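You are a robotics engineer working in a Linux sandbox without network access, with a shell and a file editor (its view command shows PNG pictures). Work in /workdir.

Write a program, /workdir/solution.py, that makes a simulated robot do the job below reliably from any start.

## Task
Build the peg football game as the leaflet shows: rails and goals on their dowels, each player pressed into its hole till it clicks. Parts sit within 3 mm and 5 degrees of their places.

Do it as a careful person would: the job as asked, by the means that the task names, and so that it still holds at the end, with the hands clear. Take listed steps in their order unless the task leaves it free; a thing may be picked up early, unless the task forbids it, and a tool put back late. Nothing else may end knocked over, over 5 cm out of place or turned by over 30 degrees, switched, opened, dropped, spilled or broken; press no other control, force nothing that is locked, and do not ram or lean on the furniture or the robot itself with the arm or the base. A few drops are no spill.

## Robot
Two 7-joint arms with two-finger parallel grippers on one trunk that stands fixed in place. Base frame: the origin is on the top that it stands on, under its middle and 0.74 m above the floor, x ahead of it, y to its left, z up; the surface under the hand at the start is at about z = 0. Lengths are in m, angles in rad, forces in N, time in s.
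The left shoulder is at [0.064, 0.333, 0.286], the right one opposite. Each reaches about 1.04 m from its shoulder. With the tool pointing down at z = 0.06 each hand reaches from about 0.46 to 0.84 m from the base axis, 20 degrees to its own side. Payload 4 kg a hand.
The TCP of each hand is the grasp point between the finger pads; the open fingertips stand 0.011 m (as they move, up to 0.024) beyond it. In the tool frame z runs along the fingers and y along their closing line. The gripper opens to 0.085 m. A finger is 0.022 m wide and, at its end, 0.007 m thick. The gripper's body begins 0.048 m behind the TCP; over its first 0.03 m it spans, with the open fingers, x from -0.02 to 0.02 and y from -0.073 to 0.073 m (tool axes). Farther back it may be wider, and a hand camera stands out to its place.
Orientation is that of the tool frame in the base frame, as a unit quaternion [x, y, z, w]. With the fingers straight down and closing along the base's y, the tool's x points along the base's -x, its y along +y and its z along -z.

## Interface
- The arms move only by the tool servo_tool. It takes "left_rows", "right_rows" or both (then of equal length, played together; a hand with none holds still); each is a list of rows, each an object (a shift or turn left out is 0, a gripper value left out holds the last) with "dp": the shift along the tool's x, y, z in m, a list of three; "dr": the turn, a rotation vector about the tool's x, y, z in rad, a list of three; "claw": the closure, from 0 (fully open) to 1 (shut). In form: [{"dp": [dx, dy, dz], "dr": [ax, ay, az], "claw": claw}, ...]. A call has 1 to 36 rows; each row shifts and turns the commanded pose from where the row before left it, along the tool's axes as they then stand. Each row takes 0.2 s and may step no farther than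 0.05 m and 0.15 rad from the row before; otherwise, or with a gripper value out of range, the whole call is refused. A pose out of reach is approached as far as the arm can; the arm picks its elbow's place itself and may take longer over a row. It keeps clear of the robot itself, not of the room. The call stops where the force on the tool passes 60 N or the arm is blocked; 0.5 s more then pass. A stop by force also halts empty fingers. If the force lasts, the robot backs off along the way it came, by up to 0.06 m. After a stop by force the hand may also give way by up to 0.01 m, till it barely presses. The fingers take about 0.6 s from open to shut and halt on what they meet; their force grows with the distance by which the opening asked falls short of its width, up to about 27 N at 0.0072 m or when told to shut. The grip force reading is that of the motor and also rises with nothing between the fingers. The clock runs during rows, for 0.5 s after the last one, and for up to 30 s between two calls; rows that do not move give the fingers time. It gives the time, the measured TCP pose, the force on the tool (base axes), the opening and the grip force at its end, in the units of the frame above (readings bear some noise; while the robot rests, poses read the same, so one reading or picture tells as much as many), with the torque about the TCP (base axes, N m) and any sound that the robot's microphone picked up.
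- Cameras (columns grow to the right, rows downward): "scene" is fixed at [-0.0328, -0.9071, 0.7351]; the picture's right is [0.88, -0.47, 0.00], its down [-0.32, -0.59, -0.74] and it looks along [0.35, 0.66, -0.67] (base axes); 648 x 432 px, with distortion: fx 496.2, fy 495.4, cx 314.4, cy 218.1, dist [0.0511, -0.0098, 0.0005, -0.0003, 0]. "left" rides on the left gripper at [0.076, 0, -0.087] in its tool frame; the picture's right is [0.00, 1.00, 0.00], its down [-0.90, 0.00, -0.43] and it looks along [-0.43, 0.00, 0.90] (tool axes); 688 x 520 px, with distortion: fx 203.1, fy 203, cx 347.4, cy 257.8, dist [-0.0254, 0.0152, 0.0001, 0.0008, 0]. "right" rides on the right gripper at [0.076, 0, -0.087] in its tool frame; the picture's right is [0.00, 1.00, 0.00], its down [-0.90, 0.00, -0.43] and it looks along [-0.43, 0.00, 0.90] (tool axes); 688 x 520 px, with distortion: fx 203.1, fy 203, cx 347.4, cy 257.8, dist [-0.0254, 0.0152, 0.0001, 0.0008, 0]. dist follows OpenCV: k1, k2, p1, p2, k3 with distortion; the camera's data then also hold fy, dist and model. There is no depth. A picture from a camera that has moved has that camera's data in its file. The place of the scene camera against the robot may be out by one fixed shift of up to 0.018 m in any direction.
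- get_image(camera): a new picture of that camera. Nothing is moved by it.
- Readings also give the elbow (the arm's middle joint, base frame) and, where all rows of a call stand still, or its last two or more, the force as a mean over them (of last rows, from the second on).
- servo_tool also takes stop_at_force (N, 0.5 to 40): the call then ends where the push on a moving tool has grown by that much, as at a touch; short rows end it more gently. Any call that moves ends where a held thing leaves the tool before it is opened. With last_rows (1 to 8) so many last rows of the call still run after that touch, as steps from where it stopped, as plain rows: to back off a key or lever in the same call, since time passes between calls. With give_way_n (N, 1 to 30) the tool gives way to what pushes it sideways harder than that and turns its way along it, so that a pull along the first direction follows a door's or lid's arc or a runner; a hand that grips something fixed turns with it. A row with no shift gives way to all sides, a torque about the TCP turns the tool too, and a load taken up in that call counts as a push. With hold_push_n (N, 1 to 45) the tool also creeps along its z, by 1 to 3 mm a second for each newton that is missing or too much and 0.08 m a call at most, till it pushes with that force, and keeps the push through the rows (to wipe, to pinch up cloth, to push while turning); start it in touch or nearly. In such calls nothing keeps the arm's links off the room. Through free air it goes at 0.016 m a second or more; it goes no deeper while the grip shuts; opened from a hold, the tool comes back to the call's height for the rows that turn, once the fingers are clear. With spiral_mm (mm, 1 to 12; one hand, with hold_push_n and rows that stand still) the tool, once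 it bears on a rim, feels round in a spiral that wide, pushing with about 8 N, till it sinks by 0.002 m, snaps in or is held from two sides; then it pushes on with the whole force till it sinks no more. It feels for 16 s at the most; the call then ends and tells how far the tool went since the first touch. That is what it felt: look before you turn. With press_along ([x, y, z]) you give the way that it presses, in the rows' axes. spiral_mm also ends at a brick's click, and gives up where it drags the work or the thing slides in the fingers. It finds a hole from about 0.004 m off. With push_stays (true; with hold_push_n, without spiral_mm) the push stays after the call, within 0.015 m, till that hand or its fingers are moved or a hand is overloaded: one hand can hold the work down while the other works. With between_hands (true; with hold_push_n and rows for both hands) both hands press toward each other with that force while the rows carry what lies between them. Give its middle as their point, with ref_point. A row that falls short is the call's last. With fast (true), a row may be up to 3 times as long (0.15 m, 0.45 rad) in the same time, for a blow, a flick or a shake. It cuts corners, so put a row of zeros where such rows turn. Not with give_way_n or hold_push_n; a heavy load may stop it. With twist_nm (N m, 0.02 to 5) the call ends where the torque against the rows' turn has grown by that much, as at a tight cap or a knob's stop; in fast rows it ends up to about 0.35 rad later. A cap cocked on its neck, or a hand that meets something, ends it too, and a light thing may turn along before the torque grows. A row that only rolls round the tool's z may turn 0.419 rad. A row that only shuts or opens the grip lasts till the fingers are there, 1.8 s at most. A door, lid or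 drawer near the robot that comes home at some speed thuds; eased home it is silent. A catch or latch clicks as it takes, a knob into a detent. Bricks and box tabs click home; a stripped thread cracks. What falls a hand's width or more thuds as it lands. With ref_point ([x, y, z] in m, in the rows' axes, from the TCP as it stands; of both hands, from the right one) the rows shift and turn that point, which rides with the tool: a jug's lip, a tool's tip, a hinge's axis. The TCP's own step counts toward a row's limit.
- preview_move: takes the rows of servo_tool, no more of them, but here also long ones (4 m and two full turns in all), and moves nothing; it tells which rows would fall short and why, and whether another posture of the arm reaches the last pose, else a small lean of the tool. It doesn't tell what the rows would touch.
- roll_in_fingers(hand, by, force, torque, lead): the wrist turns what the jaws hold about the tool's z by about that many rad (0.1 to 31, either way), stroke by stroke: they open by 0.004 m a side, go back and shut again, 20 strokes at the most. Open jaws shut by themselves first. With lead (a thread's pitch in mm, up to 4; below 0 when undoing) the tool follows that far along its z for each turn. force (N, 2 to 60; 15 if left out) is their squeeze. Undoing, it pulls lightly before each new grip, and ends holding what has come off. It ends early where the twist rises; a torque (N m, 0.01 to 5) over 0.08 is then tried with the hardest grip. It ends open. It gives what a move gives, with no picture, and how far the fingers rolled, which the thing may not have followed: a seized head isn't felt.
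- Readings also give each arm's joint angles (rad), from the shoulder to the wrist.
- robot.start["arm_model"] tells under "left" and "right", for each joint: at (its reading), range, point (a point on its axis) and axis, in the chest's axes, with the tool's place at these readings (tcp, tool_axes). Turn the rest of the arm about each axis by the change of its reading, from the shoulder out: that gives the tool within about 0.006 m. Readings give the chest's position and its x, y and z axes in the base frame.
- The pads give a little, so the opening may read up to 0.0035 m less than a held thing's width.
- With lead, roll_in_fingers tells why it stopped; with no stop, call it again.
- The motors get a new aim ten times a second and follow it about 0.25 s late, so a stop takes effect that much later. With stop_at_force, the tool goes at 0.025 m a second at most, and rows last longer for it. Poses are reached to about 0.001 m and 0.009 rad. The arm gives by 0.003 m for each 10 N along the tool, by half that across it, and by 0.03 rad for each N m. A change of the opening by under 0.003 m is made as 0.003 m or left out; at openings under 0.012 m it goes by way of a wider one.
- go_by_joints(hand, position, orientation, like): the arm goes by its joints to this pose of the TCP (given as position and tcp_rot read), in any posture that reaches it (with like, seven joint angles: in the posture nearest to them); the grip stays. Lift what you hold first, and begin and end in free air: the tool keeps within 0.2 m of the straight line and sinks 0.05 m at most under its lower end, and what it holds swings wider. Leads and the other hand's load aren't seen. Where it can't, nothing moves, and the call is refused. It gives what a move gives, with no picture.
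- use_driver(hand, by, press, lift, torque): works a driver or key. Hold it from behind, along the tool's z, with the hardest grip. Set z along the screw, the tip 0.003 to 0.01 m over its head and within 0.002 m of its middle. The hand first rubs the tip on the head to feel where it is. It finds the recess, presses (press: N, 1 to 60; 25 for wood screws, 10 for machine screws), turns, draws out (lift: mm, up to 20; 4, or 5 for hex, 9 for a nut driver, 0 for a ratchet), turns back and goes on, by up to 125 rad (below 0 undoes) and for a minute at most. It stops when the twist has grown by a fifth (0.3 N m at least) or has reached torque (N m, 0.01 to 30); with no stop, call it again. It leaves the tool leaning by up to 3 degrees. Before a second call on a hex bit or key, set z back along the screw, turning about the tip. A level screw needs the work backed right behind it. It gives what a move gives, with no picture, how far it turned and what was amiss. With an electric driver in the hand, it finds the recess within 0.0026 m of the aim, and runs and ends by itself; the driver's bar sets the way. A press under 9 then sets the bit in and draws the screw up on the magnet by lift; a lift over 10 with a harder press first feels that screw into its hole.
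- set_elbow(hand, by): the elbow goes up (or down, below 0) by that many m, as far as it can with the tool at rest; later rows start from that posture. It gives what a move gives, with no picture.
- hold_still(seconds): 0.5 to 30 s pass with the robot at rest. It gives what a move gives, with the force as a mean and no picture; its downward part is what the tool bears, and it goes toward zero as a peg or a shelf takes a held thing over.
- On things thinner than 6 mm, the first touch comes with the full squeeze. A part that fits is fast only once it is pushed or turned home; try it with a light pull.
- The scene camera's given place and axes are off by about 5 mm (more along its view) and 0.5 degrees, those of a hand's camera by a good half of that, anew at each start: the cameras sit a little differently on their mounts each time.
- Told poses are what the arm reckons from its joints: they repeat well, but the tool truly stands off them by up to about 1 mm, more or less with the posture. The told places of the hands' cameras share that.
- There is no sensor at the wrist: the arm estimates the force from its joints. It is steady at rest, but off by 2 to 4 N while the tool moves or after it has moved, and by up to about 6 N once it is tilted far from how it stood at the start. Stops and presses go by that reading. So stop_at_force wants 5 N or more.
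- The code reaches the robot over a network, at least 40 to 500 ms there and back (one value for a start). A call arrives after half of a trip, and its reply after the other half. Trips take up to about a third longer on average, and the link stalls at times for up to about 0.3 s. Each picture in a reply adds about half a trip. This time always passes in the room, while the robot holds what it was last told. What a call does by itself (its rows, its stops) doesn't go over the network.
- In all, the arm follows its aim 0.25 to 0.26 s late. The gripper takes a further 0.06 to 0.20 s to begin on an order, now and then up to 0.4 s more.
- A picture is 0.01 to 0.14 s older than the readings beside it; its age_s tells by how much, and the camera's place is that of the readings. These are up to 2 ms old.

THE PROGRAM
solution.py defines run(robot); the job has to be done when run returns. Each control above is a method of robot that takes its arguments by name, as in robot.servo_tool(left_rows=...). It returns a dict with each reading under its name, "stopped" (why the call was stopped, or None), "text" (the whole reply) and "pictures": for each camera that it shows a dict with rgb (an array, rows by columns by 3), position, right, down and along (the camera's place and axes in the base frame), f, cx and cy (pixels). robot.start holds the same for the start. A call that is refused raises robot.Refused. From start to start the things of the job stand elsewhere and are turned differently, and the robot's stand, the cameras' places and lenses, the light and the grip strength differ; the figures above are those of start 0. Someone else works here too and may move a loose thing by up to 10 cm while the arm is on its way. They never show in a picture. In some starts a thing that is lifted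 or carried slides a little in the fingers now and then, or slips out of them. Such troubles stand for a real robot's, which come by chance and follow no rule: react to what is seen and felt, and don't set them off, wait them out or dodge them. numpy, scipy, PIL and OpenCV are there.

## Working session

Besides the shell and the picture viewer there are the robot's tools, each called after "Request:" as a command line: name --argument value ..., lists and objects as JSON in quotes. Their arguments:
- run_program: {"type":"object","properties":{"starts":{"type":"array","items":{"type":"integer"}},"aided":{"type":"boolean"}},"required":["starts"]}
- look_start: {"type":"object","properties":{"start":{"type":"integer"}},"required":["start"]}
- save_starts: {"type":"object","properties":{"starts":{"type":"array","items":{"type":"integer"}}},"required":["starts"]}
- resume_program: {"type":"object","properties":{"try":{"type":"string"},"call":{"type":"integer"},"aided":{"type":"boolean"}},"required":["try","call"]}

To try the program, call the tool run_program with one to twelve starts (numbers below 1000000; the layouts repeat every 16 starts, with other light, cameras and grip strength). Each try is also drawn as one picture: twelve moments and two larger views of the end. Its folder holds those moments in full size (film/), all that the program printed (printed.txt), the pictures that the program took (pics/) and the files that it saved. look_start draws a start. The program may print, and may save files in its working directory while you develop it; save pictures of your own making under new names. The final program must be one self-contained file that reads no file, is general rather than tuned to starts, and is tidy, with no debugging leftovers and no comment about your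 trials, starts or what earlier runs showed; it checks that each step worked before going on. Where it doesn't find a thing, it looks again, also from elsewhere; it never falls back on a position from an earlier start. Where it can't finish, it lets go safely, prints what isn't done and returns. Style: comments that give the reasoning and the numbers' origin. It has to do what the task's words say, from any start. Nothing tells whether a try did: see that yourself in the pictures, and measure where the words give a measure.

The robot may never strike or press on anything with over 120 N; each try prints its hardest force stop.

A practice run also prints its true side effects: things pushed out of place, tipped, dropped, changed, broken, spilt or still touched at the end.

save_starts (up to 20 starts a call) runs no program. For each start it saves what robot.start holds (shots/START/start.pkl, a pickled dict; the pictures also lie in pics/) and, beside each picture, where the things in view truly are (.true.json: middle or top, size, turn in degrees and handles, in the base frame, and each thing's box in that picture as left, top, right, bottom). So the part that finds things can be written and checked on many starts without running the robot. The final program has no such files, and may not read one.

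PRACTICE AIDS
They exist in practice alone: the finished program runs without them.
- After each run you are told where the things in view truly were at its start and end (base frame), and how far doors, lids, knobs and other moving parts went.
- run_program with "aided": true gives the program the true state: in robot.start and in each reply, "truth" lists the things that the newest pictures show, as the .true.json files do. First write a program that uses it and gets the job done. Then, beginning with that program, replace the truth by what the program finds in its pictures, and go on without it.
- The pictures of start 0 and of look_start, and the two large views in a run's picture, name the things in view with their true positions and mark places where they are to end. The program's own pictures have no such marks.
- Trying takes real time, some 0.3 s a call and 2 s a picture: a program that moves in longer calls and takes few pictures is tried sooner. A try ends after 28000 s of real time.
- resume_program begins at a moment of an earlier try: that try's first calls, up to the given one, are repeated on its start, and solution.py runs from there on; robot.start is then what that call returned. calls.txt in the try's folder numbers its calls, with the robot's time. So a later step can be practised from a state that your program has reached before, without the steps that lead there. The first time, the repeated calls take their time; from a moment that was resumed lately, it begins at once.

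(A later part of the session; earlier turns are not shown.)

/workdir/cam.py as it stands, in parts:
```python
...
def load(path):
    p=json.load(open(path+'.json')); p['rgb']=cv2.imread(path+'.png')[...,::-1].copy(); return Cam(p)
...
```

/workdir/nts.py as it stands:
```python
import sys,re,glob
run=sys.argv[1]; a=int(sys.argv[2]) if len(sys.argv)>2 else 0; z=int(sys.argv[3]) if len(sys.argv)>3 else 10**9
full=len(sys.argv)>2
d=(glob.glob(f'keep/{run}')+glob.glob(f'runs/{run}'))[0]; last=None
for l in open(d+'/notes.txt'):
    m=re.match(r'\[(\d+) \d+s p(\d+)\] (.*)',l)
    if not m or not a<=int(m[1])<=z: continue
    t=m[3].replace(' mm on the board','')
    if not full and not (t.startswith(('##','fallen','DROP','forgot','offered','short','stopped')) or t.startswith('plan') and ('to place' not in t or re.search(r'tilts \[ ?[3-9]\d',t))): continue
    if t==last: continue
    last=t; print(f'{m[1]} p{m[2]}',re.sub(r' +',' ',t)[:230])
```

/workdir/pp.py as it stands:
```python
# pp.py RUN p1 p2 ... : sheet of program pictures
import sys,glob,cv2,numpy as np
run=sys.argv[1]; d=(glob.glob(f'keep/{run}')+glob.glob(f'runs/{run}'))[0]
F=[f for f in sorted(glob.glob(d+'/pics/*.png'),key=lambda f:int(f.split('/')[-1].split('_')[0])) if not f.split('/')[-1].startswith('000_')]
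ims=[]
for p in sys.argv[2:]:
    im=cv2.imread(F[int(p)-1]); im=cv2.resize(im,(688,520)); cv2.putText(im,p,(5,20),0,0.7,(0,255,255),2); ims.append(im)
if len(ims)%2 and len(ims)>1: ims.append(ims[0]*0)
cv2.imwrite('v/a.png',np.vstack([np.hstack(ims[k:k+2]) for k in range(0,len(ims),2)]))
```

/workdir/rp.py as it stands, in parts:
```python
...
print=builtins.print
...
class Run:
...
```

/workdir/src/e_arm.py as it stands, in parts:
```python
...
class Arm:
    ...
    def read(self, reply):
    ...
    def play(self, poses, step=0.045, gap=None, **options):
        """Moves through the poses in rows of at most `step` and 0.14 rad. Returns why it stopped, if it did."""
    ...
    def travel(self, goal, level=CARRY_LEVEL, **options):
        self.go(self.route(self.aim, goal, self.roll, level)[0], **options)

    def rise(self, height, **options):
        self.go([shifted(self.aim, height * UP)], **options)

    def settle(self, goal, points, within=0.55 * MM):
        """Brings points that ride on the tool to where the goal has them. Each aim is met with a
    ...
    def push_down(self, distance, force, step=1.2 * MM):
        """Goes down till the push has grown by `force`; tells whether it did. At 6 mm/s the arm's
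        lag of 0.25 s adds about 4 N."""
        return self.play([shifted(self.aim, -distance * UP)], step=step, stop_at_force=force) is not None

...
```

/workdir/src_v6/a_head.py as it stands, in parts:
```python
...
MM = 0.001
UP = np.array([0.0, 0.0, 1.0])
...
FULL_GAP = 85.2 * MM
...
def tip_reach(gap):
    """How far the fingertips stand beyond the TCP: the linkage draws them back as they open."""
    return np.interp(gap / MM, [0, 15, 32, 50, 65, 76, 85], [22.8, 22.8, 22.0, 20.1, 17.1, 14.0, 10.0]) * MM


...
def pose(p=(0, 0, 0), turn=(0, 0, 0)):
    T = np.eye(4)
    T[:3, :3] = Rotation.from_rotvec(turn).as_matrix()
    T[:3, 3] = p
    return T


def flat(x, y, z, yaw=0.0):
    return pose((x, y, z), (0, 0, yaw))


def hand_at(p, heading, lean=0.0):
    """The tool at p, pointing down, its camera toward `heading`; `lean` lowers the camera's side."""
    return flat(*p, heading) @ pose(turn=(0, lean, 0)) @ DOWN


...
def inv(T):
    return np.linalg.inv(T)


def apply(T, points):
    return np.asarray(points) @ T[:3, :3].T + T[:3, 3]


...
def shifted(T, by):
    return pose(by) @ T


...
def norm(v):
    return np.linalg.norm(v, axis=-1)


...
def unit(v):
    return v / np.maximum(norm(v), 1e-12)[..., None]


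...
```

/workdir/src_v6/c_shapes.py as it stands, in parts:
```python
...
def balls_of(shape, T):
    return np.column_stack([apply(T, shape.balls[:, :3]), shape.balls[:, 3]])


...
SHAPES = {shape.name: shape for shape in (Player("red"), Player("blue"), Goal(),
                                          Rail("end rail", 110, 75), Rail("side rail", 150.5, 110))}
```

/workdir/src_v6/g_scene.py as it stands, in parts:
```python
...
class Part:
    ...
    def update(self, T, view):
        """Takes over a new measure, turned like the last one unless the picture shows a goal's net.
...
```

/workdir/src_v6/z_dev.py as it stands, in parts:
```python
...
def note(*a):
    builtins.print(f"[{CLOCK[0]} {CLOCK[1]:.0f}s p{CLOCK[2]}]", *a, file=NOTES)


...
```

```bash
cd /workdir && python3 nts.py 019_start65 490 1030 | grep -v -E "tray |confirm|in hand \[.*[0-9] $|refit|pressing pose" | cut -c1-215
```

```text
494 p103 ## the end rail at (-158, 0): PRACTICE DROP
494 p103 DROPPED end rail [274.7 -38.6 123.6]
504 p106 fallen? end rail 0.85 350 [333.49 -2.81 7.59] 1 92
505 p106 plan the end rail at (-158, 0) right 12.08 [333.92 -22.8 7.03] grip ((-90, 0, 10), 20, False) 0.034 tilts [ 2. 45.] headings [ 1. -0.] to ('hand', array([360., 0., 170.]), 45)
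514 p110 mount [ 0.06 -0.98 -2.76] [-0.13 0.24 0.26] -0.0004359811963667951 [0.09 0.21]
523 p113 both [-0.13 -0.06 0.15] 0.93 0.88 41 [333.65 -22.73 7.59] [-0.03 -0. 0. ]
525 p113 gripped 22.7 [-0.6 1.9 -0.5] [-90.29 10.93 24.09]
533 p115 offered [ 0.63 20.88 0.01] [-0.03 0.06 6.7 ] 0.39 96
534 p115 ## the end rail at (-158, 0): the rail is not where it was offered
534 p115 DROPPED end rail [450.1 -8.9 193.3]
545 p118 forgot end rail [330.04 85.4 3.94] [0.08, 0.08, 0.08]
545 p118 forgot side rail [331.04 133.94 4.06] [0.14, 0.08]
545 p118 fallen? side rail 0.71 417 [427.71 42.82 7.06] 9 88
545 p118 fallen? end rail 0.85 351 [415.74 41.32 7.84] 9 91
545 p118 fallen? end rail 0.52 417 [433.6 208.02 48.72] -7 112
545 p118 found end rail [346.52 173.4 4.25] 10 0
545 p118 found side rail [384.69 194.78 4.54] 10 0
546 p118 plan the end rail at (-158, 0) right 10.09 [418.88 21.57 10.43] grip ((0, 0, 10), 20, False) 0.034 tilts [ 1. 45.] headings [-171. 180.] to ('hand', array([360., 0., 170.]), 45)
555 p121 both [-0.25 -0.01 -0.7 ] 0.95 0.97 62 [418.85 21.98 9.06] [ 0.02 -0.11 -0. ]
556 p121 gripped 23.2 [0. 0.3 4.1] [-0.07 -9.84 17.8 ]
564 p123 offered [-0.47 8.51 -0.04] [-0.04 -0.08 0.3 ] 0.66 108
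567 p123 gripped 14.0 [-1.1 -2.1 0.9] [-60.08 -0.32 27.41]
582 p125 stage 1 [ 0.33 0.07 -1.33] [-2.3 0. 2.7] False [0.08, -0.3, 0.13]
588 p125 pressed [ 0.2 -0.21 -0.63] [-1.3 -0.4 1.6] False
593 p125 pressed [-1. -0.43 -0.63] [-1.5 -1.8 2. ] False
595 p125 plan the end rail at (158, 0) left 18.76 [346.52 173.4 4.25] grip 4 0.0 tilts [30. 30.] headings [-97. -97.] to ('stop', array([301.82, 178.58, 4.25]), 0)
598 p126 neighbour side rail 0.17 144
598 p126 ## the end rail at (158, 0): the side rail next to it is not where it was
607 p129 forgot side rail [384.69 194.78 4.54] [0.4, 0.39, 0.73]
607 p129 fallen? side rail 0.99 434 [379.83 195.52 4.36] 12 1
607 p129 fallen? side rail 0.95 435 [374.36 228.73 4.65] 6 7
609 p129 plan the end rail at (158, 0) right 5.68 [374.36 228.73 5.06] grip ((30, 0, 13), 14, True) 0.02 tilts [17. 15.] headings [-175. -30.] to ('stop', array([ 234.8 , -485.07, 15. ]), 0)
618 p132 both [0.17 0.06 0.07] 0.96 0.91 80 [374.2 227.88 4.65] [ 0.05 -0.2 0. ]
620 p132 gripped 14.0 [-0.6 0.9 1.1] [-24.7 -0.4 43.73]
624 p133 stopped stopped in row 14 (right hand): the held thing left the tool; the commanded pose is now the measured one None 
624 p133 ## the end rail at (158, 0): the right hand was stopped: stopped in row 14 (right hand): the held thing left the tool; the commanded pose is now the measured one
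624 p133 DROPPED side rail [ 304.9 -121.8 124. ]
634 p136 fallen? side rail 0.92 429 [ 286.73 -113.54 55.06] 129 88
635 p136 plan the end rail at (158, 0) right 7.98 [379.55 194.88 4.81] grip 0 0.0 tilts [0. 0.] headings [83. 83.] to ('stop', array([409.35, 191.42, 4.81]), 1)
641 p137 shoved [30.63 -3.94 0.61] [29.8 -3.46 0. ] [-2.9 2.3 -0.5]
642 p137 ## the end rail at (158, 0): the side rail had to be pushed to where it can be gripped
651 p140 fallen? side rail 0.91 434 [383.21 191.47 4.24] 13 3
652 p140 plan the end rail at (158, 0) right 16.1 [383.21 191.47 4.55] grip ((-95, 0, 13), 14, True) 0.028 tilts [30. 30.] headings [-168. -30.] to ('stop', array([ 234.8 , -485.07, 15. ]), 0)
659 p143 both [ 0.28 0.33 -0.36] 0.96 0.9 73 [382.75 191.65 5.3 ] [-0.05 0.02 -0. ]
661 p143 gripped 14.0 [-0.8 1.1 0.5] [ 89.11 0.22 -17.53]
668 p145 set down [ 0.15 -0.66 -0.27] [ 1.9 1.7 -0.2]
672 p145 plan the end rail at (158, 0) right 2.21 [343.61 167.46 4.25] grip ((62, 0, 13), 14, True) 0.028 tilts [0. 0.] headings [12. -7.] to place
680 p148 both [-0.15 0.01 0.44] 0.97 1.0 55 [344.26 166.56 5.09] [-0.41 -0.07 -0. ]
682 p148 gripped 14.0 [-0.5 1.4 0.3] [-61.9 0.08 27.21]
692 p151 stage 1 [ 0.24 -0.51 0.53] [-0.1 2.1 2.7] False [-0.23, -0.01, -0.08]
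698 p151 pressed [ 0.11 0.48 -0.23] [0.5 2.6 3.8] False
703 p151 pressed [-0.16 -0.55 0.45] [-2. 1.6 1.4] False
705 p151 plan the side rail at (0, -103) right 5.66 [ 286.73 -113.54 55.06] grip ((-30, 0, 10), 20, False) 0.034 tilts [16. 48.] headings [-47. 8.] to ('hand', array([360., 0., 170.]), 45)
709 p152 ## the side rail at (0, -103): the side rail is not where it was
718 p155 fallen? side rail 0.89 434 [ 289.1 -114.23 28.51] 143 90
719 p155 plan the side rail at (0, -103) right 0.28 [ 234.8 -485.07 15. ] grip ((0, 0, 13), 14, True) 0.028 tilts [15. 15.] headings [-30. 83.] to place
727 p158 both [-0.28 0.09 0.24] 0.95 0.9 71 [ 235.23 -485.41 16.03] [ 0.01 -0.04 -0. ]
729 p158 gripped 14.0 [0.6 2. 0.2] [ 2.76 -0.97 28.65]
738 p161 stage 1 [-1.06 0.32 12.19] [-0.6 0.7 0.6] False [0.07, -0.11, 0.0]
746 p162 stage 1 [ 0.65 -0.76 12.2 ] [-0.8 0.2 2. ] False [0.0, -0.1, 0.06]
750 p163 stage 1 [0.14 0.04 7.84] [-1.6 2.2 -0.2] False [-0.21, -0.11, 0.23]
758 p164 stage 1 [-0.56 0.04 7.7 ] [-0.7 3.1 1.4] False [-0.31, -0.03, 0.0]
759 p164 spiral None None
759 p164 after spiral [2.24 0.04 6.8 ]
760 p164 stage 2 [1.74 0.14 6.7 ] [1.8 3.9 2.3] False
766 p164 pressed [-0.3 -0.21 13.49] [-1.4 2.2 2.1] False
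771 p164 pressed [1.9 0.27 1.92] [0.9 2.2 2. ] False
772 p164 ## the side rail at (0, -103): it does not sit on its place
781 p167 fallen? side rail 0.65 434 [ 204.6 -188.92 31.74] 87 104
790 p170 fallen? side rail 0.92 428 [ 214.95 -190.77 29.36] 82 3
791 p170 plan the side rail at (0, -103) right 9.24 [301.07 -98.2 28.87] grip ((-30, 0, 10), 20, False) 0.026000000000000002 tilts [20. 48.] headings [143. 8.] to ('hand', array([360., 0., 170.]), 45)
800 p173 both [-0.42 0.12 0.12] 0.83 0.79 80 [ 305.09 -101.15 29.04] [-0.06 -0.08 -0. ]
802 p173 gripped 19.900000000000002 [-0.9 2. 1.2] [-28.41 10.05 35.46]
810 p175 offered [ 1.07 -1.31 0.15] [ 0.03 -0. -0.14] 0.71 90
813 p175 gripped 14.0 [-0.5 1.7 -0.5] [-30.86 0.43 27.01]
820 p176 in hand [ 0.01 -0.14 0.67] [ 0. 0.14 -0.1 ] 0.49 55 14.0 BAD
827 p177 stage 1 [ 0.02 0.89 12.98] [-1.3 -0.9 2.2] False [0.4, -0.16, 0.14]
835 p178 stage 1 [-0.39 0.14 12.58] [-1.8 -1.1 2.3] False [0.43, -0.36, 0.07]
837 p179 in hand [0.04 0.06 1.75] [ 0. -0.28 0.03] 0.36 55 14.0 BAD
841 p179 stage 1 [-0.19 -0.27 12.64] [-0.1 -0.4 1.5] False [0.24, 0.11, 0.12]
843 p180 in hand [0.03 0.09 1.45] [ 0. -0.28 0.11] 0.49 55 14.0 BAD
849 p180 stage 1 [-0.7 -0.33 12.59] [-1.6 0.2 0.6] False [-0.01, -0.08, -0.02]
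855 p181 stage 1 [ 0.35 -1.12 12.34] [-1.5 -1.1 0.8] False [-0.04, -0.17, 0.07]
863 p182 stage 1 [ 0.27 -0.37 12.51] [-1.4 -0.8 2.4] False [-0.03, -0.13, 0.14]
864 p182 spiral None None
864 p182 after spiral [ 0.77 1.83 11.71]
872 p183 stage 1 [-0.16 -0.83 12.03] [-1.9 0.1 0.5] False [0.02, -0.16, 0.07]
873 p183 spiral None None
873 p183 after spiral [ 0.84 2.87 11.13]
879 p184 stage 1 [ 0.12 -0.74 11. ] [-1.5 -0.6 2.2] False [0.16, -0.02, 0.05]
880 p184 spiral None None
880 p184 after spiral [-1.08 1.06 10.5 ]
880 p184 ## the side rail at (0, -103): the side rail does not go in
884 p185 set down [5.92 1.24 1.37] [-1.4 0.9 1.1]
888 p185 plan the side rail at (0, -103) left 0.02 [ 214.34 -190.32 29.88] grip ((0, 0, 13), 14, True) 0.028 tilts [3. 0.] headings [-98. -97.] to place
896 p188 both [-0.19 -0.31 0.01] 0.64 0.59 70 [ 214.59 -189.34 30.03] [ 0.53 -0.07 -0. ]
896 p188 ## the side rail at (0, -103): the side rail moved
905 p191 fallen? side rail 0.92 434 [ 188.83 -186.95 0.11] 85 2
906 p191 plan the side rail at (0, -103) left 0.02 [331.22 182.11 3.91] grip ((0, 0, 13), 14, True) 0.028 tilts [0. 0.] headings [ -0. -97.] to place
914 p194 both [-0.77 -0.12 1.26] 0.94 1.0 70 [330.13 184.38 8.52] [ 0.04 -0.04 0. ]
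915 p194 gripped 14.0 [-0.9 -1.6 1.2] [ 0.23 0.3 25.58]
928 p197 stage 1 [-0. -0.22 -1.14] [-1.1 0.6 0.9] False [-0.2, -0.07, 0.08]
934 p197 pressed [-0.27 0.5 0.04] [-1. -2. 1.4] False
939 p197 pressed [ 0.65 -0.44 1.69] [-2.3 0.2 2.6] False
941 p197 plan the side rail at (0, 103) left 17.97 [ 188.83 -186.95 0.2 ] grip 6 0.0 tilts [15. 15.] headings [173. 173.] to ('stop', array([ 172.86, -321. , 0.2 ]), 2)
948 p198 shoved [ -16.55 -134.5 -0.59] [ -15.97 -134.05 0. ] [-0.8 -0.1 1.3]
949 p198 ## the side rail at (0, 103): the side rail had to be pushed to where it can be gripped
959 p201 fallen? side rail 0.97 431 [ 172.52 -312.55 0.22] 84 0
960 p201 plan the side rail at (0, 103) right 14.05 [ 172.52 -312.55 0.22] grip ((70, 0, 13), 14, True) 0.028 tilts [30. 30.] headings [-96. -97.] to place
968 p204 both [ 0.19 -0.1 -0.01] 0.87 0.81 138 [ 172.56 -313.34 0.53] [ 0. -0.25 0. ]
970 p204 gripped 14.0 [-0.5 0.9 -1.3] [-54.58 0. 65.35]
980 p207 stage 1 [-0.15 0.18 19.12] [-1.2 2. 2.2] False [-0.31, -0.13, -0.13]
988 p208 stage 1 [-0.39 -0.51 18.41] [0.4 1.1 2. ] False [-0.12, 0.02, -0.11]
996 p209 stage 1 [-0.14 0.5 11.75] [0.9 0. 2.6] False [0.35, 0.07, 0.06]
1004 p210 stage 1 [ 0.23 1.15 10.39] [-0.2 3. 2.5] False [-0.23, 0.02, -0.12]
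1012 p211 stage 1 [-0.07 0.85 10.4 ] [0.1 7. 3.5] False [-0.47, -0.03, -0.05]
1013 p211 spiral stopped in row 3 (right hand): it sank and bears again, or is held from two sides; the commanded pose is now the measured one None
1013 p211 after spiral [ 0.43 2.25 -0.9 ]
1019 p211 pressed [ 0.16 -0.1 -0.39] [-0.1 0.7 1.8] False
1024 p211 pressed [-0.75 0.19 -0.19] [0.2 1.2 2.5] False
```

```bash
cd /workdir && cat > x16.py <<'E'
exec(open('rp.py').read())
# clearance of held rails along carries
import os
for run in sorted(os.listdir('keep')):
    if not any(run.startswith(p) for p in sys.argv[1:]): continue
    R=Run(run); txt=open(R.d+'/notes.txt').read()
    grips={int(m[0]):np.array(m[2].split(),float)*MM for m in re.findall(r'\[(\d+) \d+s p\d+\] gripped (\S+) \[.*?\] \[(.*?)\]',txt) if 13.5<float(m[1])<14.5}
    plans=[(int(m[0]),m[1]) for m in re.findall(r'\[(\d+) \d+s p\d+\] plan the (\w+ \w+)',txt)]
    homes=[(SHAPES[m[0]],flat(*np.array(m[1].split(),float)*MM,np.radians(int(m[2])))) for m in re.findall(r'found (\w+(?: \w+)?) \[(.*?)\] (-?\d+)',txt)][:18]
    far=max(balls_of(*h)[:,0].max() for h in homes)
    last=R.L[0][2]; held=None; out=[]
    for i,(n,k,r) in enumerate(R.L):
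        if n=='servo_tool':
            h='left' if 'left_rows' in k else 'right'
            if i in grips:
                name=[p for c,p in plans if c<=i][-1]
                if 'rail' in name:
                    T=pose(r[h+'_position'],Rotation.from_quat(r[h+'_tcp_rot']).as_rotvec()); c=apply(T,grips[i]); d=unit(T[:3,0]*(1,1,0)); H=SHAPES[name].size[0]/2
                    held=(h,apply(inv(T),c+np.outer(np.linspace(-H,H,21),d))); out.append([name[0]+h[0],i,9,9,9])
            elif held and held[0]==h:
                if not 0.013<last[h+'_finger_gap']<0.0155: held=None
                else:
                    T=pose(last[h+'_position'],Rotation.from_quat(last[h+'_tcp_rot']).as_rotvec())
                    for row in k[h+'_rows']:
                        T=T@pose(row.get('dp',(0,0,0)),row.get('dr',(0,0,0))); P=apply(T,held[1])
                        if T[2,3]>0.11:
                            o=out[-1]; o[2]=min(o[2],norm(P[:,:2]).min()); o[3]=min(o[3],(far-(P[:,0]-0.577*P[:,2])).min()); o[4]=min(o[4],min(norm(P[:,:2]-(0.064,s*0.333)).min() for s in (-1,1)))
        if 'right_position' in r: last=r
    print(run,' | '.join(f"{o[0]}@{o[1]} m{o[2]/MM:.0f} s{o[3]/MM:.0f} f{o[4]/MM:.0f}" for o in out))
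E
python3 x16.py 018 019; python3 pp.py 019_start65 106 113 116 133
```

```text
018_start52 er@419 m219 s85 f329 | er@451 m223 s36 f178 | sr@485 m169 s52 f160 | sr@530 m219 s40 f191
018_start53 er@432 m212 s56 f292 | er@462 m139 s96 f91 | sr@495 m146 s55 f224 | sr@548 m165 s53 f104
018_start54 er@405 m200 s66 f322 | er@437 m200 s54 f158 | sr@483 m140 s57 f137 | sr@531 m190 s39 f181
018_start55 er@474 m202 s95 f78 | er@504 m217 s64 f351 | sr@538 m198 s47 f231 | sr@589 m146 s52 f88
018_start56 er@459 m178 s91 f307 | er@493 m213 s94 f138 | sr@528 m157 s51 f133 | sr@564 m206 s47 f191
018_start57 er@434 m276 s29 f317 | er@464 m138 s95 f103 | sr@508 m151 s47 f270 | sr@540 m150 s53 f113
018_start58 er@411 m90 s104 f102 | el@447 m403 s75 f133 | sl@479 m106 s30 f114 | sl@513 m186 s33 f110
018_start59 el@468 m306 s67 f131 | el@512 m98 s91 f124 | sl@547 m205 s33 f102 | sl@594 m115 s20 f114
018_start60 er@426 m212 s93 f329 | er@457 m223 s43 f173 | sr@499 m164 s56 f156 | sr@534 m219 s41 f190
018_start61 er@407 m184 s93 f326 | er@441 m209 s94 f110 | sr@475 m155 s51 f113 | sr@509 m207 s48 f189
018_start62 er@508 m202 s95 f331 | er@543 m214 s95 f143 | sr@579 m161 s53 f141 | sr@636 m211 s43 f192
018_start63 er@426 m170 s91 f289 | er@459 m208 s93 f140 | sr@491 m152 s49 f127 | sr@533 m201 s46 f186
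019_start64 er@514 m442 s70 f122 | er@549 m201 s93 f291 | er@576 m200 s107 f301 | sr@607 m204 s44 f229 | sr@656 m167 s52 f157
019_start65 er@487 m223 s89 f339 | el@567 m225 s84 f345 | er@620 m289 s43 f123 | er@661 m290 s42 f122 | er@682 m220 s82 f126 | sr@729 m233 s120 f87 | sl@813 m110 s38 f131 | sl@915 m201 s54 f134 | sr@970 m249 s91 f106
019_start66 er@512 m196 s93 f329 | er@546 m196 s96 f126 | sr@577 m143 s54 f124 | sr@634 m214 s43 f180 | sr@662 m196 s36 f227
019_start67 er@532 m173 s102 f224 | er@566 m206 s89 f344 | el@623 m195 s81 f298 | er@648 m187 s108 f115 | sr@682 m145 s51 f110 | sr@718 m191 s50 f192
019_start68 er@516 m220 s93 f325 | el@557 m220 s90 f263 | er@594 m223 s40 f175 | sr@630 m167 s51 f157 | sr@675 m220 s39 f190
019_start69 er@512 m213 s58 f294 | er@545 m139 s97 f91 | sr@575 m147 s55 f225 | sr@622 m253 s52 f186 | sr@648 m164 s54 f104
019_start70 er@594 m200 s70 f321 | er@639 m217 s8 f315 | er@674 m198 s58 f152 | sr@706 m146 s51 f145 | sr@749 m190 s39 f179
019_start71 er@575 m208 s92 f78 | er@621 m327 s169 f75 | er@656 m217 s92 f294 | sr@691 m196 s48 f230 | sr@739 m146 s51 f89
019_start72 er@597 m177 s91 f305 | er@632 m218 s92 f296 | er@658 m215 s92 f140 | sr@689 m157 s51 f132 | sr@723 m204 s47 f192
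019_start73 er@549 m277 s28 f317 | er@583 m139 s95 f106 | sr@617 m152 s55 f229 | sr@648 m256 s54 f190 | sr@674 m149 s55 f114
019_start74 el@539 m305 s-60 f174 | er@560 m95 s220 f176 | er@600 m7 s73 f158 | el@632 m197 s216 f66 | er@654 m89 s227 f168 | el@692 m399 s73 f133 | sl@727 m106 s28 f116 | sl@777 m183 s33 f110
019_start75 el@467 m304 s79 f129 | el@502 m262 s32 f215 | sl@553 m204 s22 f111
```

View /workdir/v/a.png

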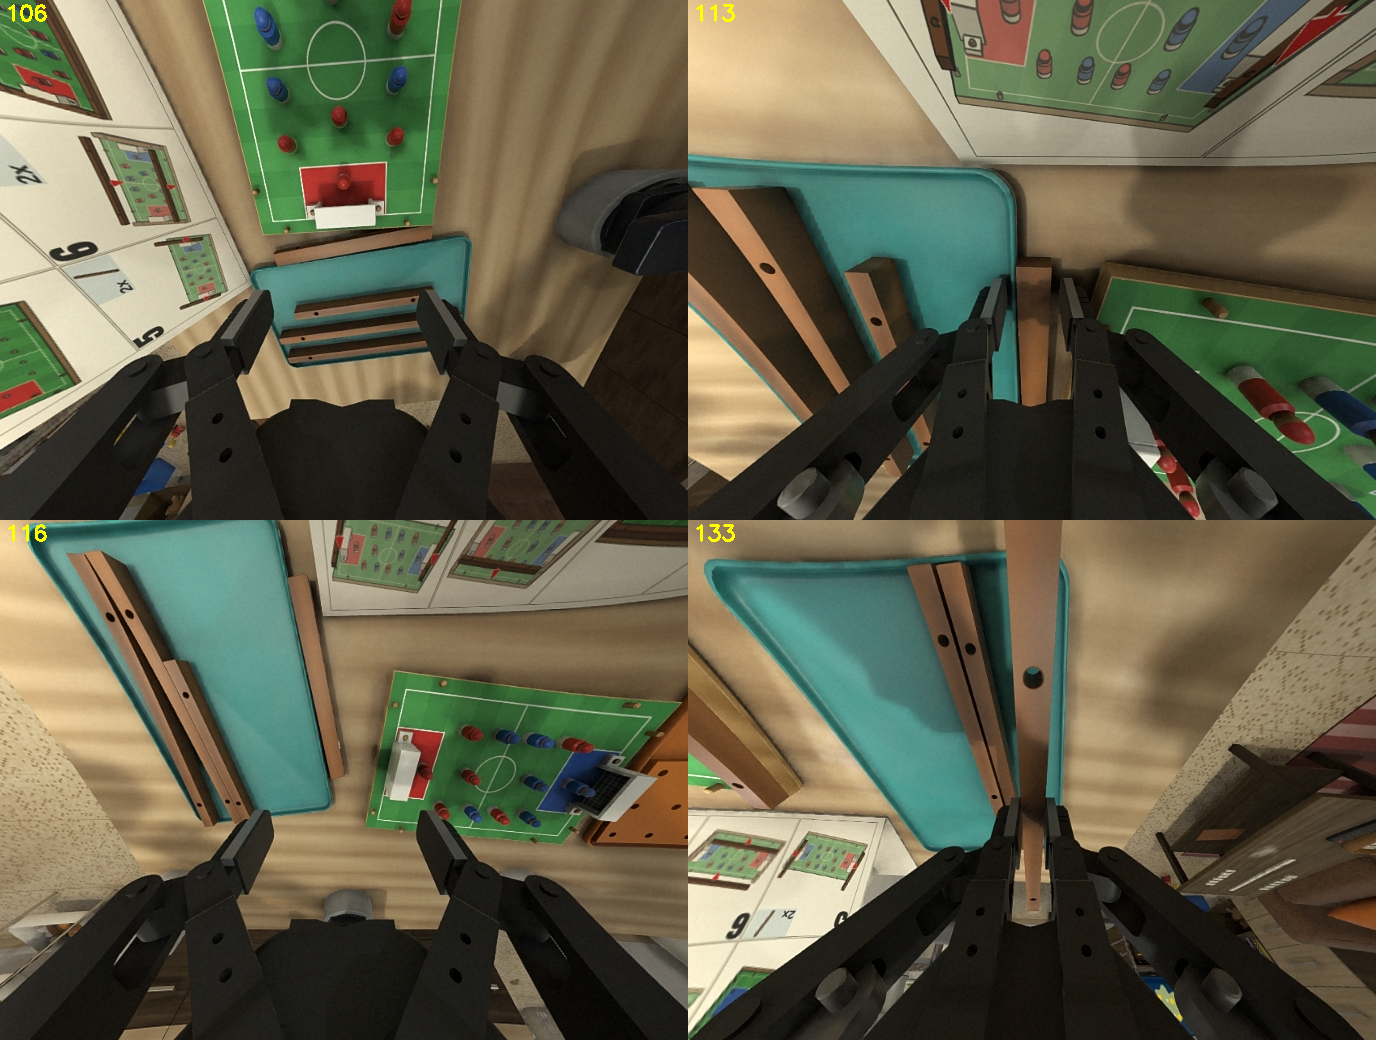

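```bash
cd /workdir && cat exp.py; ls e?.py; cat e4.py | head -60; python3 nts.py 019_start65 660 668; python3 nts.py 019_start75 0 470 | grep -E "mount|found"; cat keep/01[789]*/notes.txt | grep gripped | awk '{printf "%.0f\n", $5*2}' | sort -n | uniq -c | awk '{printf "%s:%s ", $2/2, $1}'
```

```text
"""python3 exp.py RUN file.py : solution.py = sources + experiment(b) with the arm model of that run"""
import sys,glob,pickle,subprocess
subprocess.run(['python3','build.py'])
d=(glob.glob(f'runs/{sys.argv[1]}')+glob.glob(f'runs/{sys.argv[1]}*'))[0]; L=pickle.load(open(d+'/log.pkl','rb'))
s=open('solution.py').read()+'\n'+open(sys.argv[2]).read()+f'''

def run(robot):
    robot = Log(robot)
    robot.start = dict(robot.start, arm_model={L[0][2]['arm_model']!r})
    robot.start["chest position"] = {L[0][2]['chest position']!r}
    try:
        experiment(Builder(robot))
    finally:
        robot.save()
'''
open('solution.py','w').write(s); compile(s,'s','exec')
e1.py
e2.py
e3.py
e4.py
ed.py
ev.py
from ed import *
f='h_job.py'
sub('g_scene.py','''        return [T for T in stops if spaces(balls_of(shape, T), others).min() > 12 * MM]
''','''        return [T for T in stops if spaces(balls_of(shape, T), others).min() > 12 * MM
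                and not (upright(part.T) and norm(T[:2, 3] - part.T[:2, 3]) < 0.02)]
''')
sub('a_head.py','import itertools\n','import collections\nimport itertools\n')
sub(f,'ATTEMPTS = 6\n','ATTEMPTS = 10                                   # a fallen part may take three grips, and each may miss\n')
sub(f,'''        self.lead = None                        # where a part went missing
''','''        self.losses = []                        # shapes and spots of the parts that went missing
        self.sought = None                      # the shape of one that has not been looked for yet
        self.dropped = False
        self.vain = collections.Counter()       # searches of the whole table that found nothing
''')
cut(f,'    def use(self, arm):','    def sweep(','''    def use(self, arm):
        for other in self.arms:
            if other is not arm:
                other.park()
        self.arm = arm

''')
cut(f,'    def leads(self, kin):','    def look_from_above(','''    def leads(self, kin):
        """Spots at which parts of these kinds may be: where one went missing, where they were laid
        out, where pictures of the whole table seem to show some, and at last a grid all around."""
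        scene = self.scene
        lost = [spot for shape, spot in self.losses[::-1] if shape in kin][:2]
        homes = [T[:3, 3] for shape, T in scene.homes if shape in kin]
        yield from lost
        if homes:
            yield np.mean(homes, 0)
        for view in () if lost else itertools.chain(self.first_views, self.sweep()):
            spots = [T[:3, 3] for shape in kin if scene.missing(shape) for T in sightings(view, shape)]
            spots = [spot for spot in spots if not over_block(scene.board, BOARD_HALF + 0.01, spot)]
            if spots:
                yield np.median(spots, 0)
        middle = (lost + homes + [scene.board[:3, 3]])[0]
        grid = [np.array([x, y, 0]) for x in (0.1, 0.3, 0.5) for y in steps(-0.7, 0.7, 0.2) if np.hypot(x, y) > 0.2]
        yield from sorted(grid, key=lambda spot: norm(spot - middle))[:10]

    def look_at(self, spot, kin):
        """Notes the parts of these kinds around a spot. Returns spots that want a closer look."""
        scene, views = self.scene, []
        for view in self.overviews(spot):
            views.append(view)
            # A lying player can pass for a standing one, so after a fall the lying are sought first.
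            if len(views) > 1 and not self.dropped:
                scene.take_stock(views, kin)
                if not any(map(scene.missing, kin)):
                    return []
        if len(views) < 2:
            return []
        hints = scene.note_strays(views, kin) if self.losses else []
        if any(map(scene.missing, kin)):
            scene.take_stock(views, kin)
        return [hint for hint in hints if norm((hint - spot)[:2]) > 0.06]

    def look_for(self, shape):
        """Looks until the loose parts of a kind are all known, and if it can, those that lie among them."""
        kin = [other for other in SHAPES.values() if other.sort == shape.sort]
        if self.vain[shape] >= 2 or not self.scene.missing(shape):
661 p143 gripped 14.0 [-0.8 1.1 0.5] [ 89.11 0.22 -17.53]
664 p144 in hand [-0. -0.54 -0.34] [-0. 0.49 -0.18] 0.93 56 14.0 
666 p145 in hand [0. 0.58 0.98] [ 0. -0.41 -0.02] 0.67 61 14.0 
668 p145 set down [ 0.15 -0.66 -0.27] [ 1.9 1.7 -0.2]
9 p4 mount [ 2.78 3.24 -1.53] [ 0.06 0.02 -0.02] -0.00638642795961818 [0.1 0.25]
15 p6 found end rail [295.94 338.72 4.22] 0 0
15 p6 found end rail [295.91 391.46 4.27] 0 0
15 p6 found side rail [295.89 488.15 4.41] 0 0
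15 p6 found side rail [295.87 440.12 4.33] 0 0
24 p10 mount [-4. 0.7 -2.7] [ 0.16 0.33 -0.07] -0.002103696998016399 [0.11 0.32]
30 p12 found goal [ 436.66 -209.31 4.06] -179 0
30 p12 found goal [ 376.69 -209.52 4.53] 0 0
36 p14 found red player [ 203.63 -131.51 14.55] 0 0
36 p14 found red player [ 203.92 -183.94 14.49] 0 0
36 p14 found red player [ 204.09 -236.04 14.53] 0 0
36 p14 found red player [ 259.62 -288.39 14.15] 0 0
36 p14 found red player [ 314.86 -288.22 14.28] 0 0
36 p14 found red player [ 314.78 -235.48 15.02] 0 0
36 p14 found blue player [ 204.27 -288.55 14.58] 0 0
36 p14 found blue player [ 259.39 -235.89 14.2 ] 0 0
36 p14 found blue player [ 259.17 -183.56 14.22] 0 0
36 p14 found blue player [ 314.33 -130.89 14.88] 0 0
36 p14 found blue player [ 258.92 -131.2 14.69] 0 0
36 p14 found blue player [ 314.48 -183.35 14.58] 0 0
0:15 8:2 11:2 11.5:2 14:159 14.5:174 15:307 20:6 22.5:1 23:1 32.5:1 42.5:1 43:3 64:85 
```

```bash
cd /workdir && cat > e5.py <<'E'
def tell(b, label):
    r = b.robot.get_image(camera='left')
    note(label, [(t['name'][:5], np.round(np.array(t.get('middle', t.get('top'))) * 1000, 1).tolist(), t.get('turn_deg', t.get('turn')), t.get('size')) for t in r['truth'] if 'rail' in t['name']])
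    return r['truth']

def experiment(b):
    arm = b.arms[1]
    high = hand_at((0.33, 0.40, 0.15), 0)
    arm.travel(high, gap=FULL_GAP); T = tell(b, 'before'); note(T[1])
    for dx, heading, force, dy in ((0.0, 0, 5, -0.015), (0.07, np.pi / 2, 5, -0.02), (0.0, np.pi/2, 5, 0.025), (0.07, 0, 5, -0.02)):
        t = [t for t in T if 'end rail' in t['name'] and t['middle'][1] > 0.3][0]; m = np.array(t['middle'])
        yaw = np.radians(t.get('turn_deg', t.get('turn', 0))); yaw = (yaw + np.pi / 2) % np.pi - np.pi / 2
        top = hand_at(m + (dx * np.cos(yaw), dx * np.sin(yaw), 0.010 + tip_reach(0)), heading + yaw)
        arm.travel(shifted(top, 0.01 * UP), gap=0)
        arm.settle(shifted(top, 0.006 * UP), np.zeros((1, 3)))
        arm.push_down(0.012, force)
        note('touch', (arm.tool - top)[:3, 3] / MM, arm.force)
        arm.play([shifted(arm.aim, -1.5 * MM * UP)])
        note('press', (arm.tool - top)[:3, 3] / MM, arm.force)
        for k in range(2):
            arm.play([shifted(arm.aim, (0, dy / 2, 0))], step=0.002)
            note('drag', (arm.tool - top)[:3, 3] / MM, arm.force)
        arm.rise(0.03)
        arm.travel(high, gap=FULL_GAP); T = tell(b, 'after')
E
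python3 exp.py 019_start75 e5.py
```

```text
2224 lines
```

Request:
resume_program --try "019_start75" --call 541 --aided true

```text
start 75: the program crashed; ended at 724 s after 0 calls; force stops 0; side effects: none; picture: runs/020_start75/film.png
truly, at the start (base frame, m): football board middle [0.261, 0.076, 0.016], turned -179.0 degrees; long side rail middle [0.296, 0.488, 0.014], turned 0.0 degrees; short end rail middle [0.296, 0.392, 0.014], turned 0.0 degrees; goal middle [0.377, -0.21, 0.024], turned 0.0 degrees; long side rail middle [0.296, 0.44, 0.014], turned 0.0 degrees; short end rail middle [0.296, 0.339, 0.014], turned 0.0 degrees; goal middle [0.437, -0.21, 0.024], turned 0.0 degrees; red player middle [0.315, -0.288, 0.026], turned -90.0 degrees; red player middle [0.26, -0.288, 0.026], turned -90.0 degrees; red player middle [0.205, -0.236, 0.026], turned -90.0 degrees; red player middle [0.315, -0.236, 0.026], turned -90.0 degrees; red player middle [0.205, -0.132, 0.026], turned -90.0 degrees; red player middle [0.205, -0.184, 0.026], turned -90.0 degrees; blue player middle [0.26, -0.132, 0.026], turned -90.0 degrees; blue player middle [0.26, -0.236, 0.026], turned -90.0 degrees; blue player middle [0.315, -0.184, 0.026], turned -90.0 degrees
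truly, at the end (base frame, m): football board middle [0.261, 0.076, 0.016], turned -179.0 degrees; long side rail middle [0.296, 0.488, 0.014], turned 0.0 degrees; short end rail middle [0.419, 0.079, 0.031], turned -88.0 degrees; goal middle [0.399, 0.079, 0.041], turned 1.0 degrees; long side rail middle [0.296, 0.44, 0.014], turned 0.0 degrees; short end rail middle [0.323, 0.416, 0.014], turned -1.0 degrees; goal middle [0.123, 0.073, 0.041], turned -179.0 degrees; red player middle [0.306, 0.077, 0.033], turned -43.0 degrees; red player middle [0.24, 0.131, 0.033], turned -43.0 degrees; red player middle [0.197, 0.019, 0.033], turned -58.0 degrees; red player middle [0.366, 0.079, 0.033], turned -59.0 degrees; red player middle [0.327, 0.023, 0.033], turned -103.0 degrees; red player middle [0.325, 0.133, 0.033], turned -73.0 degrees; blue player middle [0.216, 0.075, 0.033], turned -38.0 degrees; blue player middle [0.282, 0.022, 0.033], turned -74.0 degrees; blue player middle [0.156, 0.073, 0.033], turned -44.0 degrees
Traceback (most recent call last):
  File "solution.py", line 2257, in run
    experiment(Builder(robot))
               ~~~~~~~^^^^^^^
  File "solution.py", line 1507, in __init__
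    self.first_views = [arm.view_of(robot.start["pictures"][arm.name]) for arm in self.arms]
                                    ~~~~~~~~~~~~~~~~~~~~~~~^^^^^^^^^^
KeyError: 'right'
```

```bash
cd /workdir && python3 - <<'E'
s=open('exp.py').read()
s=s.replace('''    try:
        experiment(''','''    robot.start["pictures"] = {{c: robot._r.get_image(camera=c)["pictures"][c] for c in ("left", "right")}}
    robot.start.update({{k: v for k, v in robot._r.hold_still(seconds=0.5).items() if k != "pictures"}})
    try:
        experiment(''')
open('exp.py','w').write(s)
E
python3 exp.py 019_start75 e5.py
```

```text
2224 lines
```

Request:
resume_program --try "019_start75" --call 541 --aided true

```text
start 75: the program crashed; ended at 729 s after 5 calls; force stops 0; side effects: none; picture: runs/021_start75/film.png
truly, at the start (base frame, m): football board middle [0.261, 0.076, 0.016], turned -179.0 degrees; long side rail middle [0.296, 0.488, 0.014], turned 0.0 degrees; short end rail middle [0.296, 0.392, 0.014], turned 0.0 degrees; goal middle [0.377, -0.21, 0.024], turned 0.0 degrees; long side rail middle [0.296, 0.44, 0.014], turned 0.0 degrees; short end rail middle [0.296, 0.339, 0.014], turned 0.0 degrees; goal middle [0.437, -0.21, 0.024], turned 0.0 degrees; red player middle [0.315, -0.288, 0.026], turned -90.0 degrees; red player middle [0.26, -0.288, 0.026], turned -90.0 degrees; red player middle [0.205, -0.236, 0.026], turned -90.0 degrees; red player middle [0.315, -0.236, 0.026], turned -90.0 degrees; red player middle [0.205, -0.132, 0.026], turned -90.0 degrees; red player middle [0.205, -0.184, 0.026], turned -90.0 degrees; blue player middle [0.26, -0.132, 0.026], turned -90.0 degrees; blue player middle [0.26, -0.236, 0.026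], turned -90.0 degrees; blue player middle [0.315, -0.184, 0.026], turned -90.0 degrees
truly, at the end (base frame, m): football board middle [0.261, 0.076, 0.016], turned -179.0 degrees; long side rail middle [0.296, 0.488, 0.014], turned 0.0 degrees; short end rail middle [0.419, 0.079, 0.031], turned -88.0 degrees; goal middle [0.399, 0.079, 0.041], turned 1.0 degrees; long side rail middle [0.296, 0.44, 0.014], turned 0.0 degrees; short end rail middle [0.323, 0.416, 0.014], turned -1.0 degrees; goal middle [0.123, 0.073, 0.041], turned -179.0 degrees; red player middle [0.306, 0.077, 0.033], turned -43.0 degrees; red player middle [0.24, 0.131, 0.033], turned -43.0 degrees; red player middle [0.197, 0.019, 0.033], turned -58.0 degrees; red player middle [0.366, 0.079, 0.033], turned -59.0 degrees; red player middle [0.327, 0.023, 0.033], turned -103.0 degrees; red player middle [0.325, 0.133, 0.033], turned -73.0 degrees; blue player middle [0.216, 0.075, 0.033], turned -38.0 degrees; blue player middle [0.282, 0.022, 0.033], turned -74.0 degrees; blue player middle [0.156, 0.073, 0.033], turned -44.0 degrees
Traceback (most recent call last):
  File "solution.py", line 2259, in run
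    experiment(Builder(robot))
    ~~~~~~~~~~^^^^^^^^^^^^^^^^
  File "solution.py", line 2234, in experiment
    arm.travel(high, gap=FULL_GAP); T = tell(b, 'before'); note(T[1])
                                        ~~~~^^^^^^^^^^^^^
  File "solution.py", line 2228, in tell
    note(label, [(t['name'][:5], np.round(np.array(t.get('middle', t.get('top'))) * 1000, 1).tolist(), t.get('turn_deg', t.get('turn')), t.get('size')) for t in r['truth'] if 'rail' in t['name']])
                                          ~~~~~~~~~~~~~~~~~~~~~~~~~~~~~~~~~~~~~~~~^~~~~~
TypeError: unsupported operand type(s) for *: 'NoneType' and 'int'
```

```bash
cd /workdir && cat runs/021_start75/notes.txt | cut -c1-500
```

```text
(no output)
```

```bash
cd /workdir && python3 -c "
import pickle; L=pickle.load(open('runs/021_start75/log.pkl','rb')); print(L[-1][2]['truth'][:3])"
```

```text
[{'name': 'football board', 'centre': [0.261, 0.076, 0.016], 'size': [0.33, 0.22, 0.032], 'yaw': -179.0, 'tilt': 0, 'foot_top_z': [0.0, 0.032]}, {'name': 'long side rail', 'centre': [0.296, 0.488, 0.014], 'size': [0.301, 0.014, 0.02], 'yaw': 0.0, 'tilt': 0, 'foot_top_z': [0.004, 0.024]}, {'name': 'short end rail', 'centre': [0.419, 0.079, 0.031], 'size': [0.22, 0.014, 0.02], 'yaw': -88.0, 'tilt': 0, 'foot_top_z': [0.021, 0.041]}]
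```

```bash
cd /workdir && sed -i "s/np.round(np.array(t.get('middle', t.get('top'))) \* 1000, 1).tolist(), t.get('turn_deg', t.get('turn')), t.get('size'))/t['centre'], t['yaw'], t['tilt'])/; s/t\['middle'\]/t['centre']/g; s/t.get('turn_deg', t.get('turn', 0))/t['yaw']/" e5.py && python3 exp.py 019_start75 e5.py
```

```text
2224 lines
```

Request:
resume_program --try "019_start75" --call 541 --aided true

```text
start 75: the program ran to its end; ended at 782 s after 44 calls; force stops 0; side effects: none; picture: runs/022_start75/film.png
truly, at the start (base frame, m): football board middle [0.261, 0.076, 0.016], turned -179.0 degrees; long side rail middle [0.296, 0.488, 0.014], turned 0.0 degrees; short end rail middle [0.296, 0.392, 0.014], turned 0.0 degrees; goal middle [0.377, -0.21, 0.024], turned 0.0 degrees; long side rail middle [0.296, 0.44, 0.014], turned 0.0 degrees; short end rail middle [0.296, 0.339, 0.014], turned 0.0 degrees; goal middle [0.437, -0.21, 0.024], turned 0.0 degrees; red player middle [0.315, -0.288, 0.026], turned -90.0 degrees; red player middle [0.26, -0.288, 0.026], turned -90.0 degrees; red player middle [0.205, -0.236, 0.026], turned -90.0 degrees; red player middle [0.315, -0.236, 0.026], turned -90.0 degrees; red player middle [0.205, -0.132, 0.026], turned -90.0 degrees; red player middle [0.205, -0.184, 0.026], turned -90.0 degrees; blue player middle [0.26, -0.132, 0.026], turned -90.0 degrees; blue player middle [0.26, -0.236, 0.026], turned -90.0 degrees; blue player middle [0.315, -0.184, 0.026], turned -90.0 degrees
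truly, at the end (base frame, m): football board middle [0.261, 0.076, 0.016], turned -179.0 degrees; long side rail middle [0.296, 0.488, 0.014], turned 0.0 degrees; short end rail middle [0.419, 0.079, 0.031], turned -88.0 degrees; goal middle [0.399, 0.079, 0.041], turned 1.0 degrees; long side rail middle [0.296, 0.44, 0.014], turned 0.0 degrees; short end rail middle [0.32, 0.388, 0.014], turned 0.0 degrees; goal middle [0.123, 0.073, 0.041], turned -179.0 degrees; red player middle [0.306, 0.077, 0.033], turned -43.0 degrees; red player middle [0.24, 0.131, 0.033], turned -43.0 degrees; red player middle [0.197, 0.019, 0.033], turned -58.0 degrees; red player middle [0.366, 0.079, 0.033], turned -59.0 degrees; red player middle [0.327, 0.023, 0.033], turned -103.0 degrees; red player middle [0.325, 0.133, 0.033], turned -73.0 degrees; blue player middle [0.216, 0.075, 0.033], turned -38.0 degrees; blue player middle [0.282, 0.022, 0.033], turned -74.0 degrees; blue player middle [0.156, 0.073, 0.033], turned -44.0 degrees
```

```bash
cd /workdir && cat runs/022_start75/notes.txt | cut -c1-400; python3 pp.py 022_start75 3 4 5 7
```

```text
[2 729s p1] before [('long ', [0.296, 0.488, 0.014], 0.0, 0), ('short', [0.419, 0.079, 0.031], -88.0, 0), ('long ', [0.296, 0.44, 0.014], 0.0, 0), ('short', [0.323, 0.416, 0.014], -1.0, 0)]
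[2 729s p1] {'name': 'long side rail', 'centre': [0.296, 0.488, 0.014], 'size': [0.301, 0.014, 0.02], 'yaw': 0.0, 'tilt': 0, 'foot_top_z': [0.004, 0.024]}
[7 735s p1] touch [0.4 0.2 1. ] [-1.9 -0.9  1.6]
[8 736s p1] press [0.6 0.2 1. ] [-2.3 -0.6  3.9]
[9 737s p1] drag [ 0.5 -6.1  1. ] [-0.5  2.4  5.2]
[10 738s p1] drag [  0.  -14.2   1.1] [-0.3  2.4  5.3]
[13 741s p2] after [('long ', [0.296, 0.488, 0.014], 0.0, 0), ('short', [0.419, 0.079, 0.031], -88.0, 0), ('long ', [0.296, 0.44, 0.014], 0.0, 0), ('short', [0.322, 0.401, 0.014], -1.0, 0)]
[17 748s p2] touch [0.61 0.02 1.1 ] [ 0.2 -0.8  1.4]
[18 748s p2] press [0.61 0.02 1.  ] [-0.3 -0.7  4.4]
[19 750s p2] drag [ 0.31 -9.48  0.9 ] [0.2 1.4 3.1]
[20 752s p2] drag [ -0.09 -19.18   0.9 ] [-0.1  2.2  5.5]
[23 756s p3] after [('long ', [0.296, 0.488, 0.014], 0.0, 0), ('short', [0.419, 0.079, 0.031], -88.0, 0), ('long ', [0.296, 0.44, 0.014], 0.0, 0), ('short', [0.32, 0.383, 0.014], -1.0, 0)]
[26 762s p3] touch [ 0.1 -0.2  1.1] [-1.2  0.4  0.9]
[27 763s p3] press [ 0.3 -0.2  1. ] [-1.8  0.   3.7]
[28 765s p3] drag [ 0.6 11.6  0.9] [-0.8 -2.2  6.8]
[29 767s p3] drag [ 0.  24.9  1.2] [-0.8 -2.6  3.6]
[32 771s p4] after [('long ', [0.296, 0.488, 0.014], 0.0, 0), ('short', [0.419, 0.079, 0.031], -88.0, 0), ('long ', [0.296, 0.44, 0.014], 0.0, 0), ('short', [0.32, 0.407, 0.014], 0.0, 0)]
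[35 776s p4] touch [-0.5  0.1  1.1] [ 0.3 -0.7  1.2]
[36 776s p4] press [-0.4  0.2  1. ] [-0.7 -0.7  3.7]
[37 778s p4] drag [ 0.4 -9.   1. ] [0.1 1.  4.9]
[38 780s p4] drag [  0.2 -19.1   0.9] [-1.1  2.7  4.8]
[41 782s p5] after [('long ', [0.296, 0.488, 0.014], 0.0, 0), ('short', [0.419, 0.079, 0.031], -88.0, 0), ('long ', [0.296, 0.44, 0.014], 0.0, 0), ('short', [0.32, 0.388, 0.014], 0.0, 0)]
```

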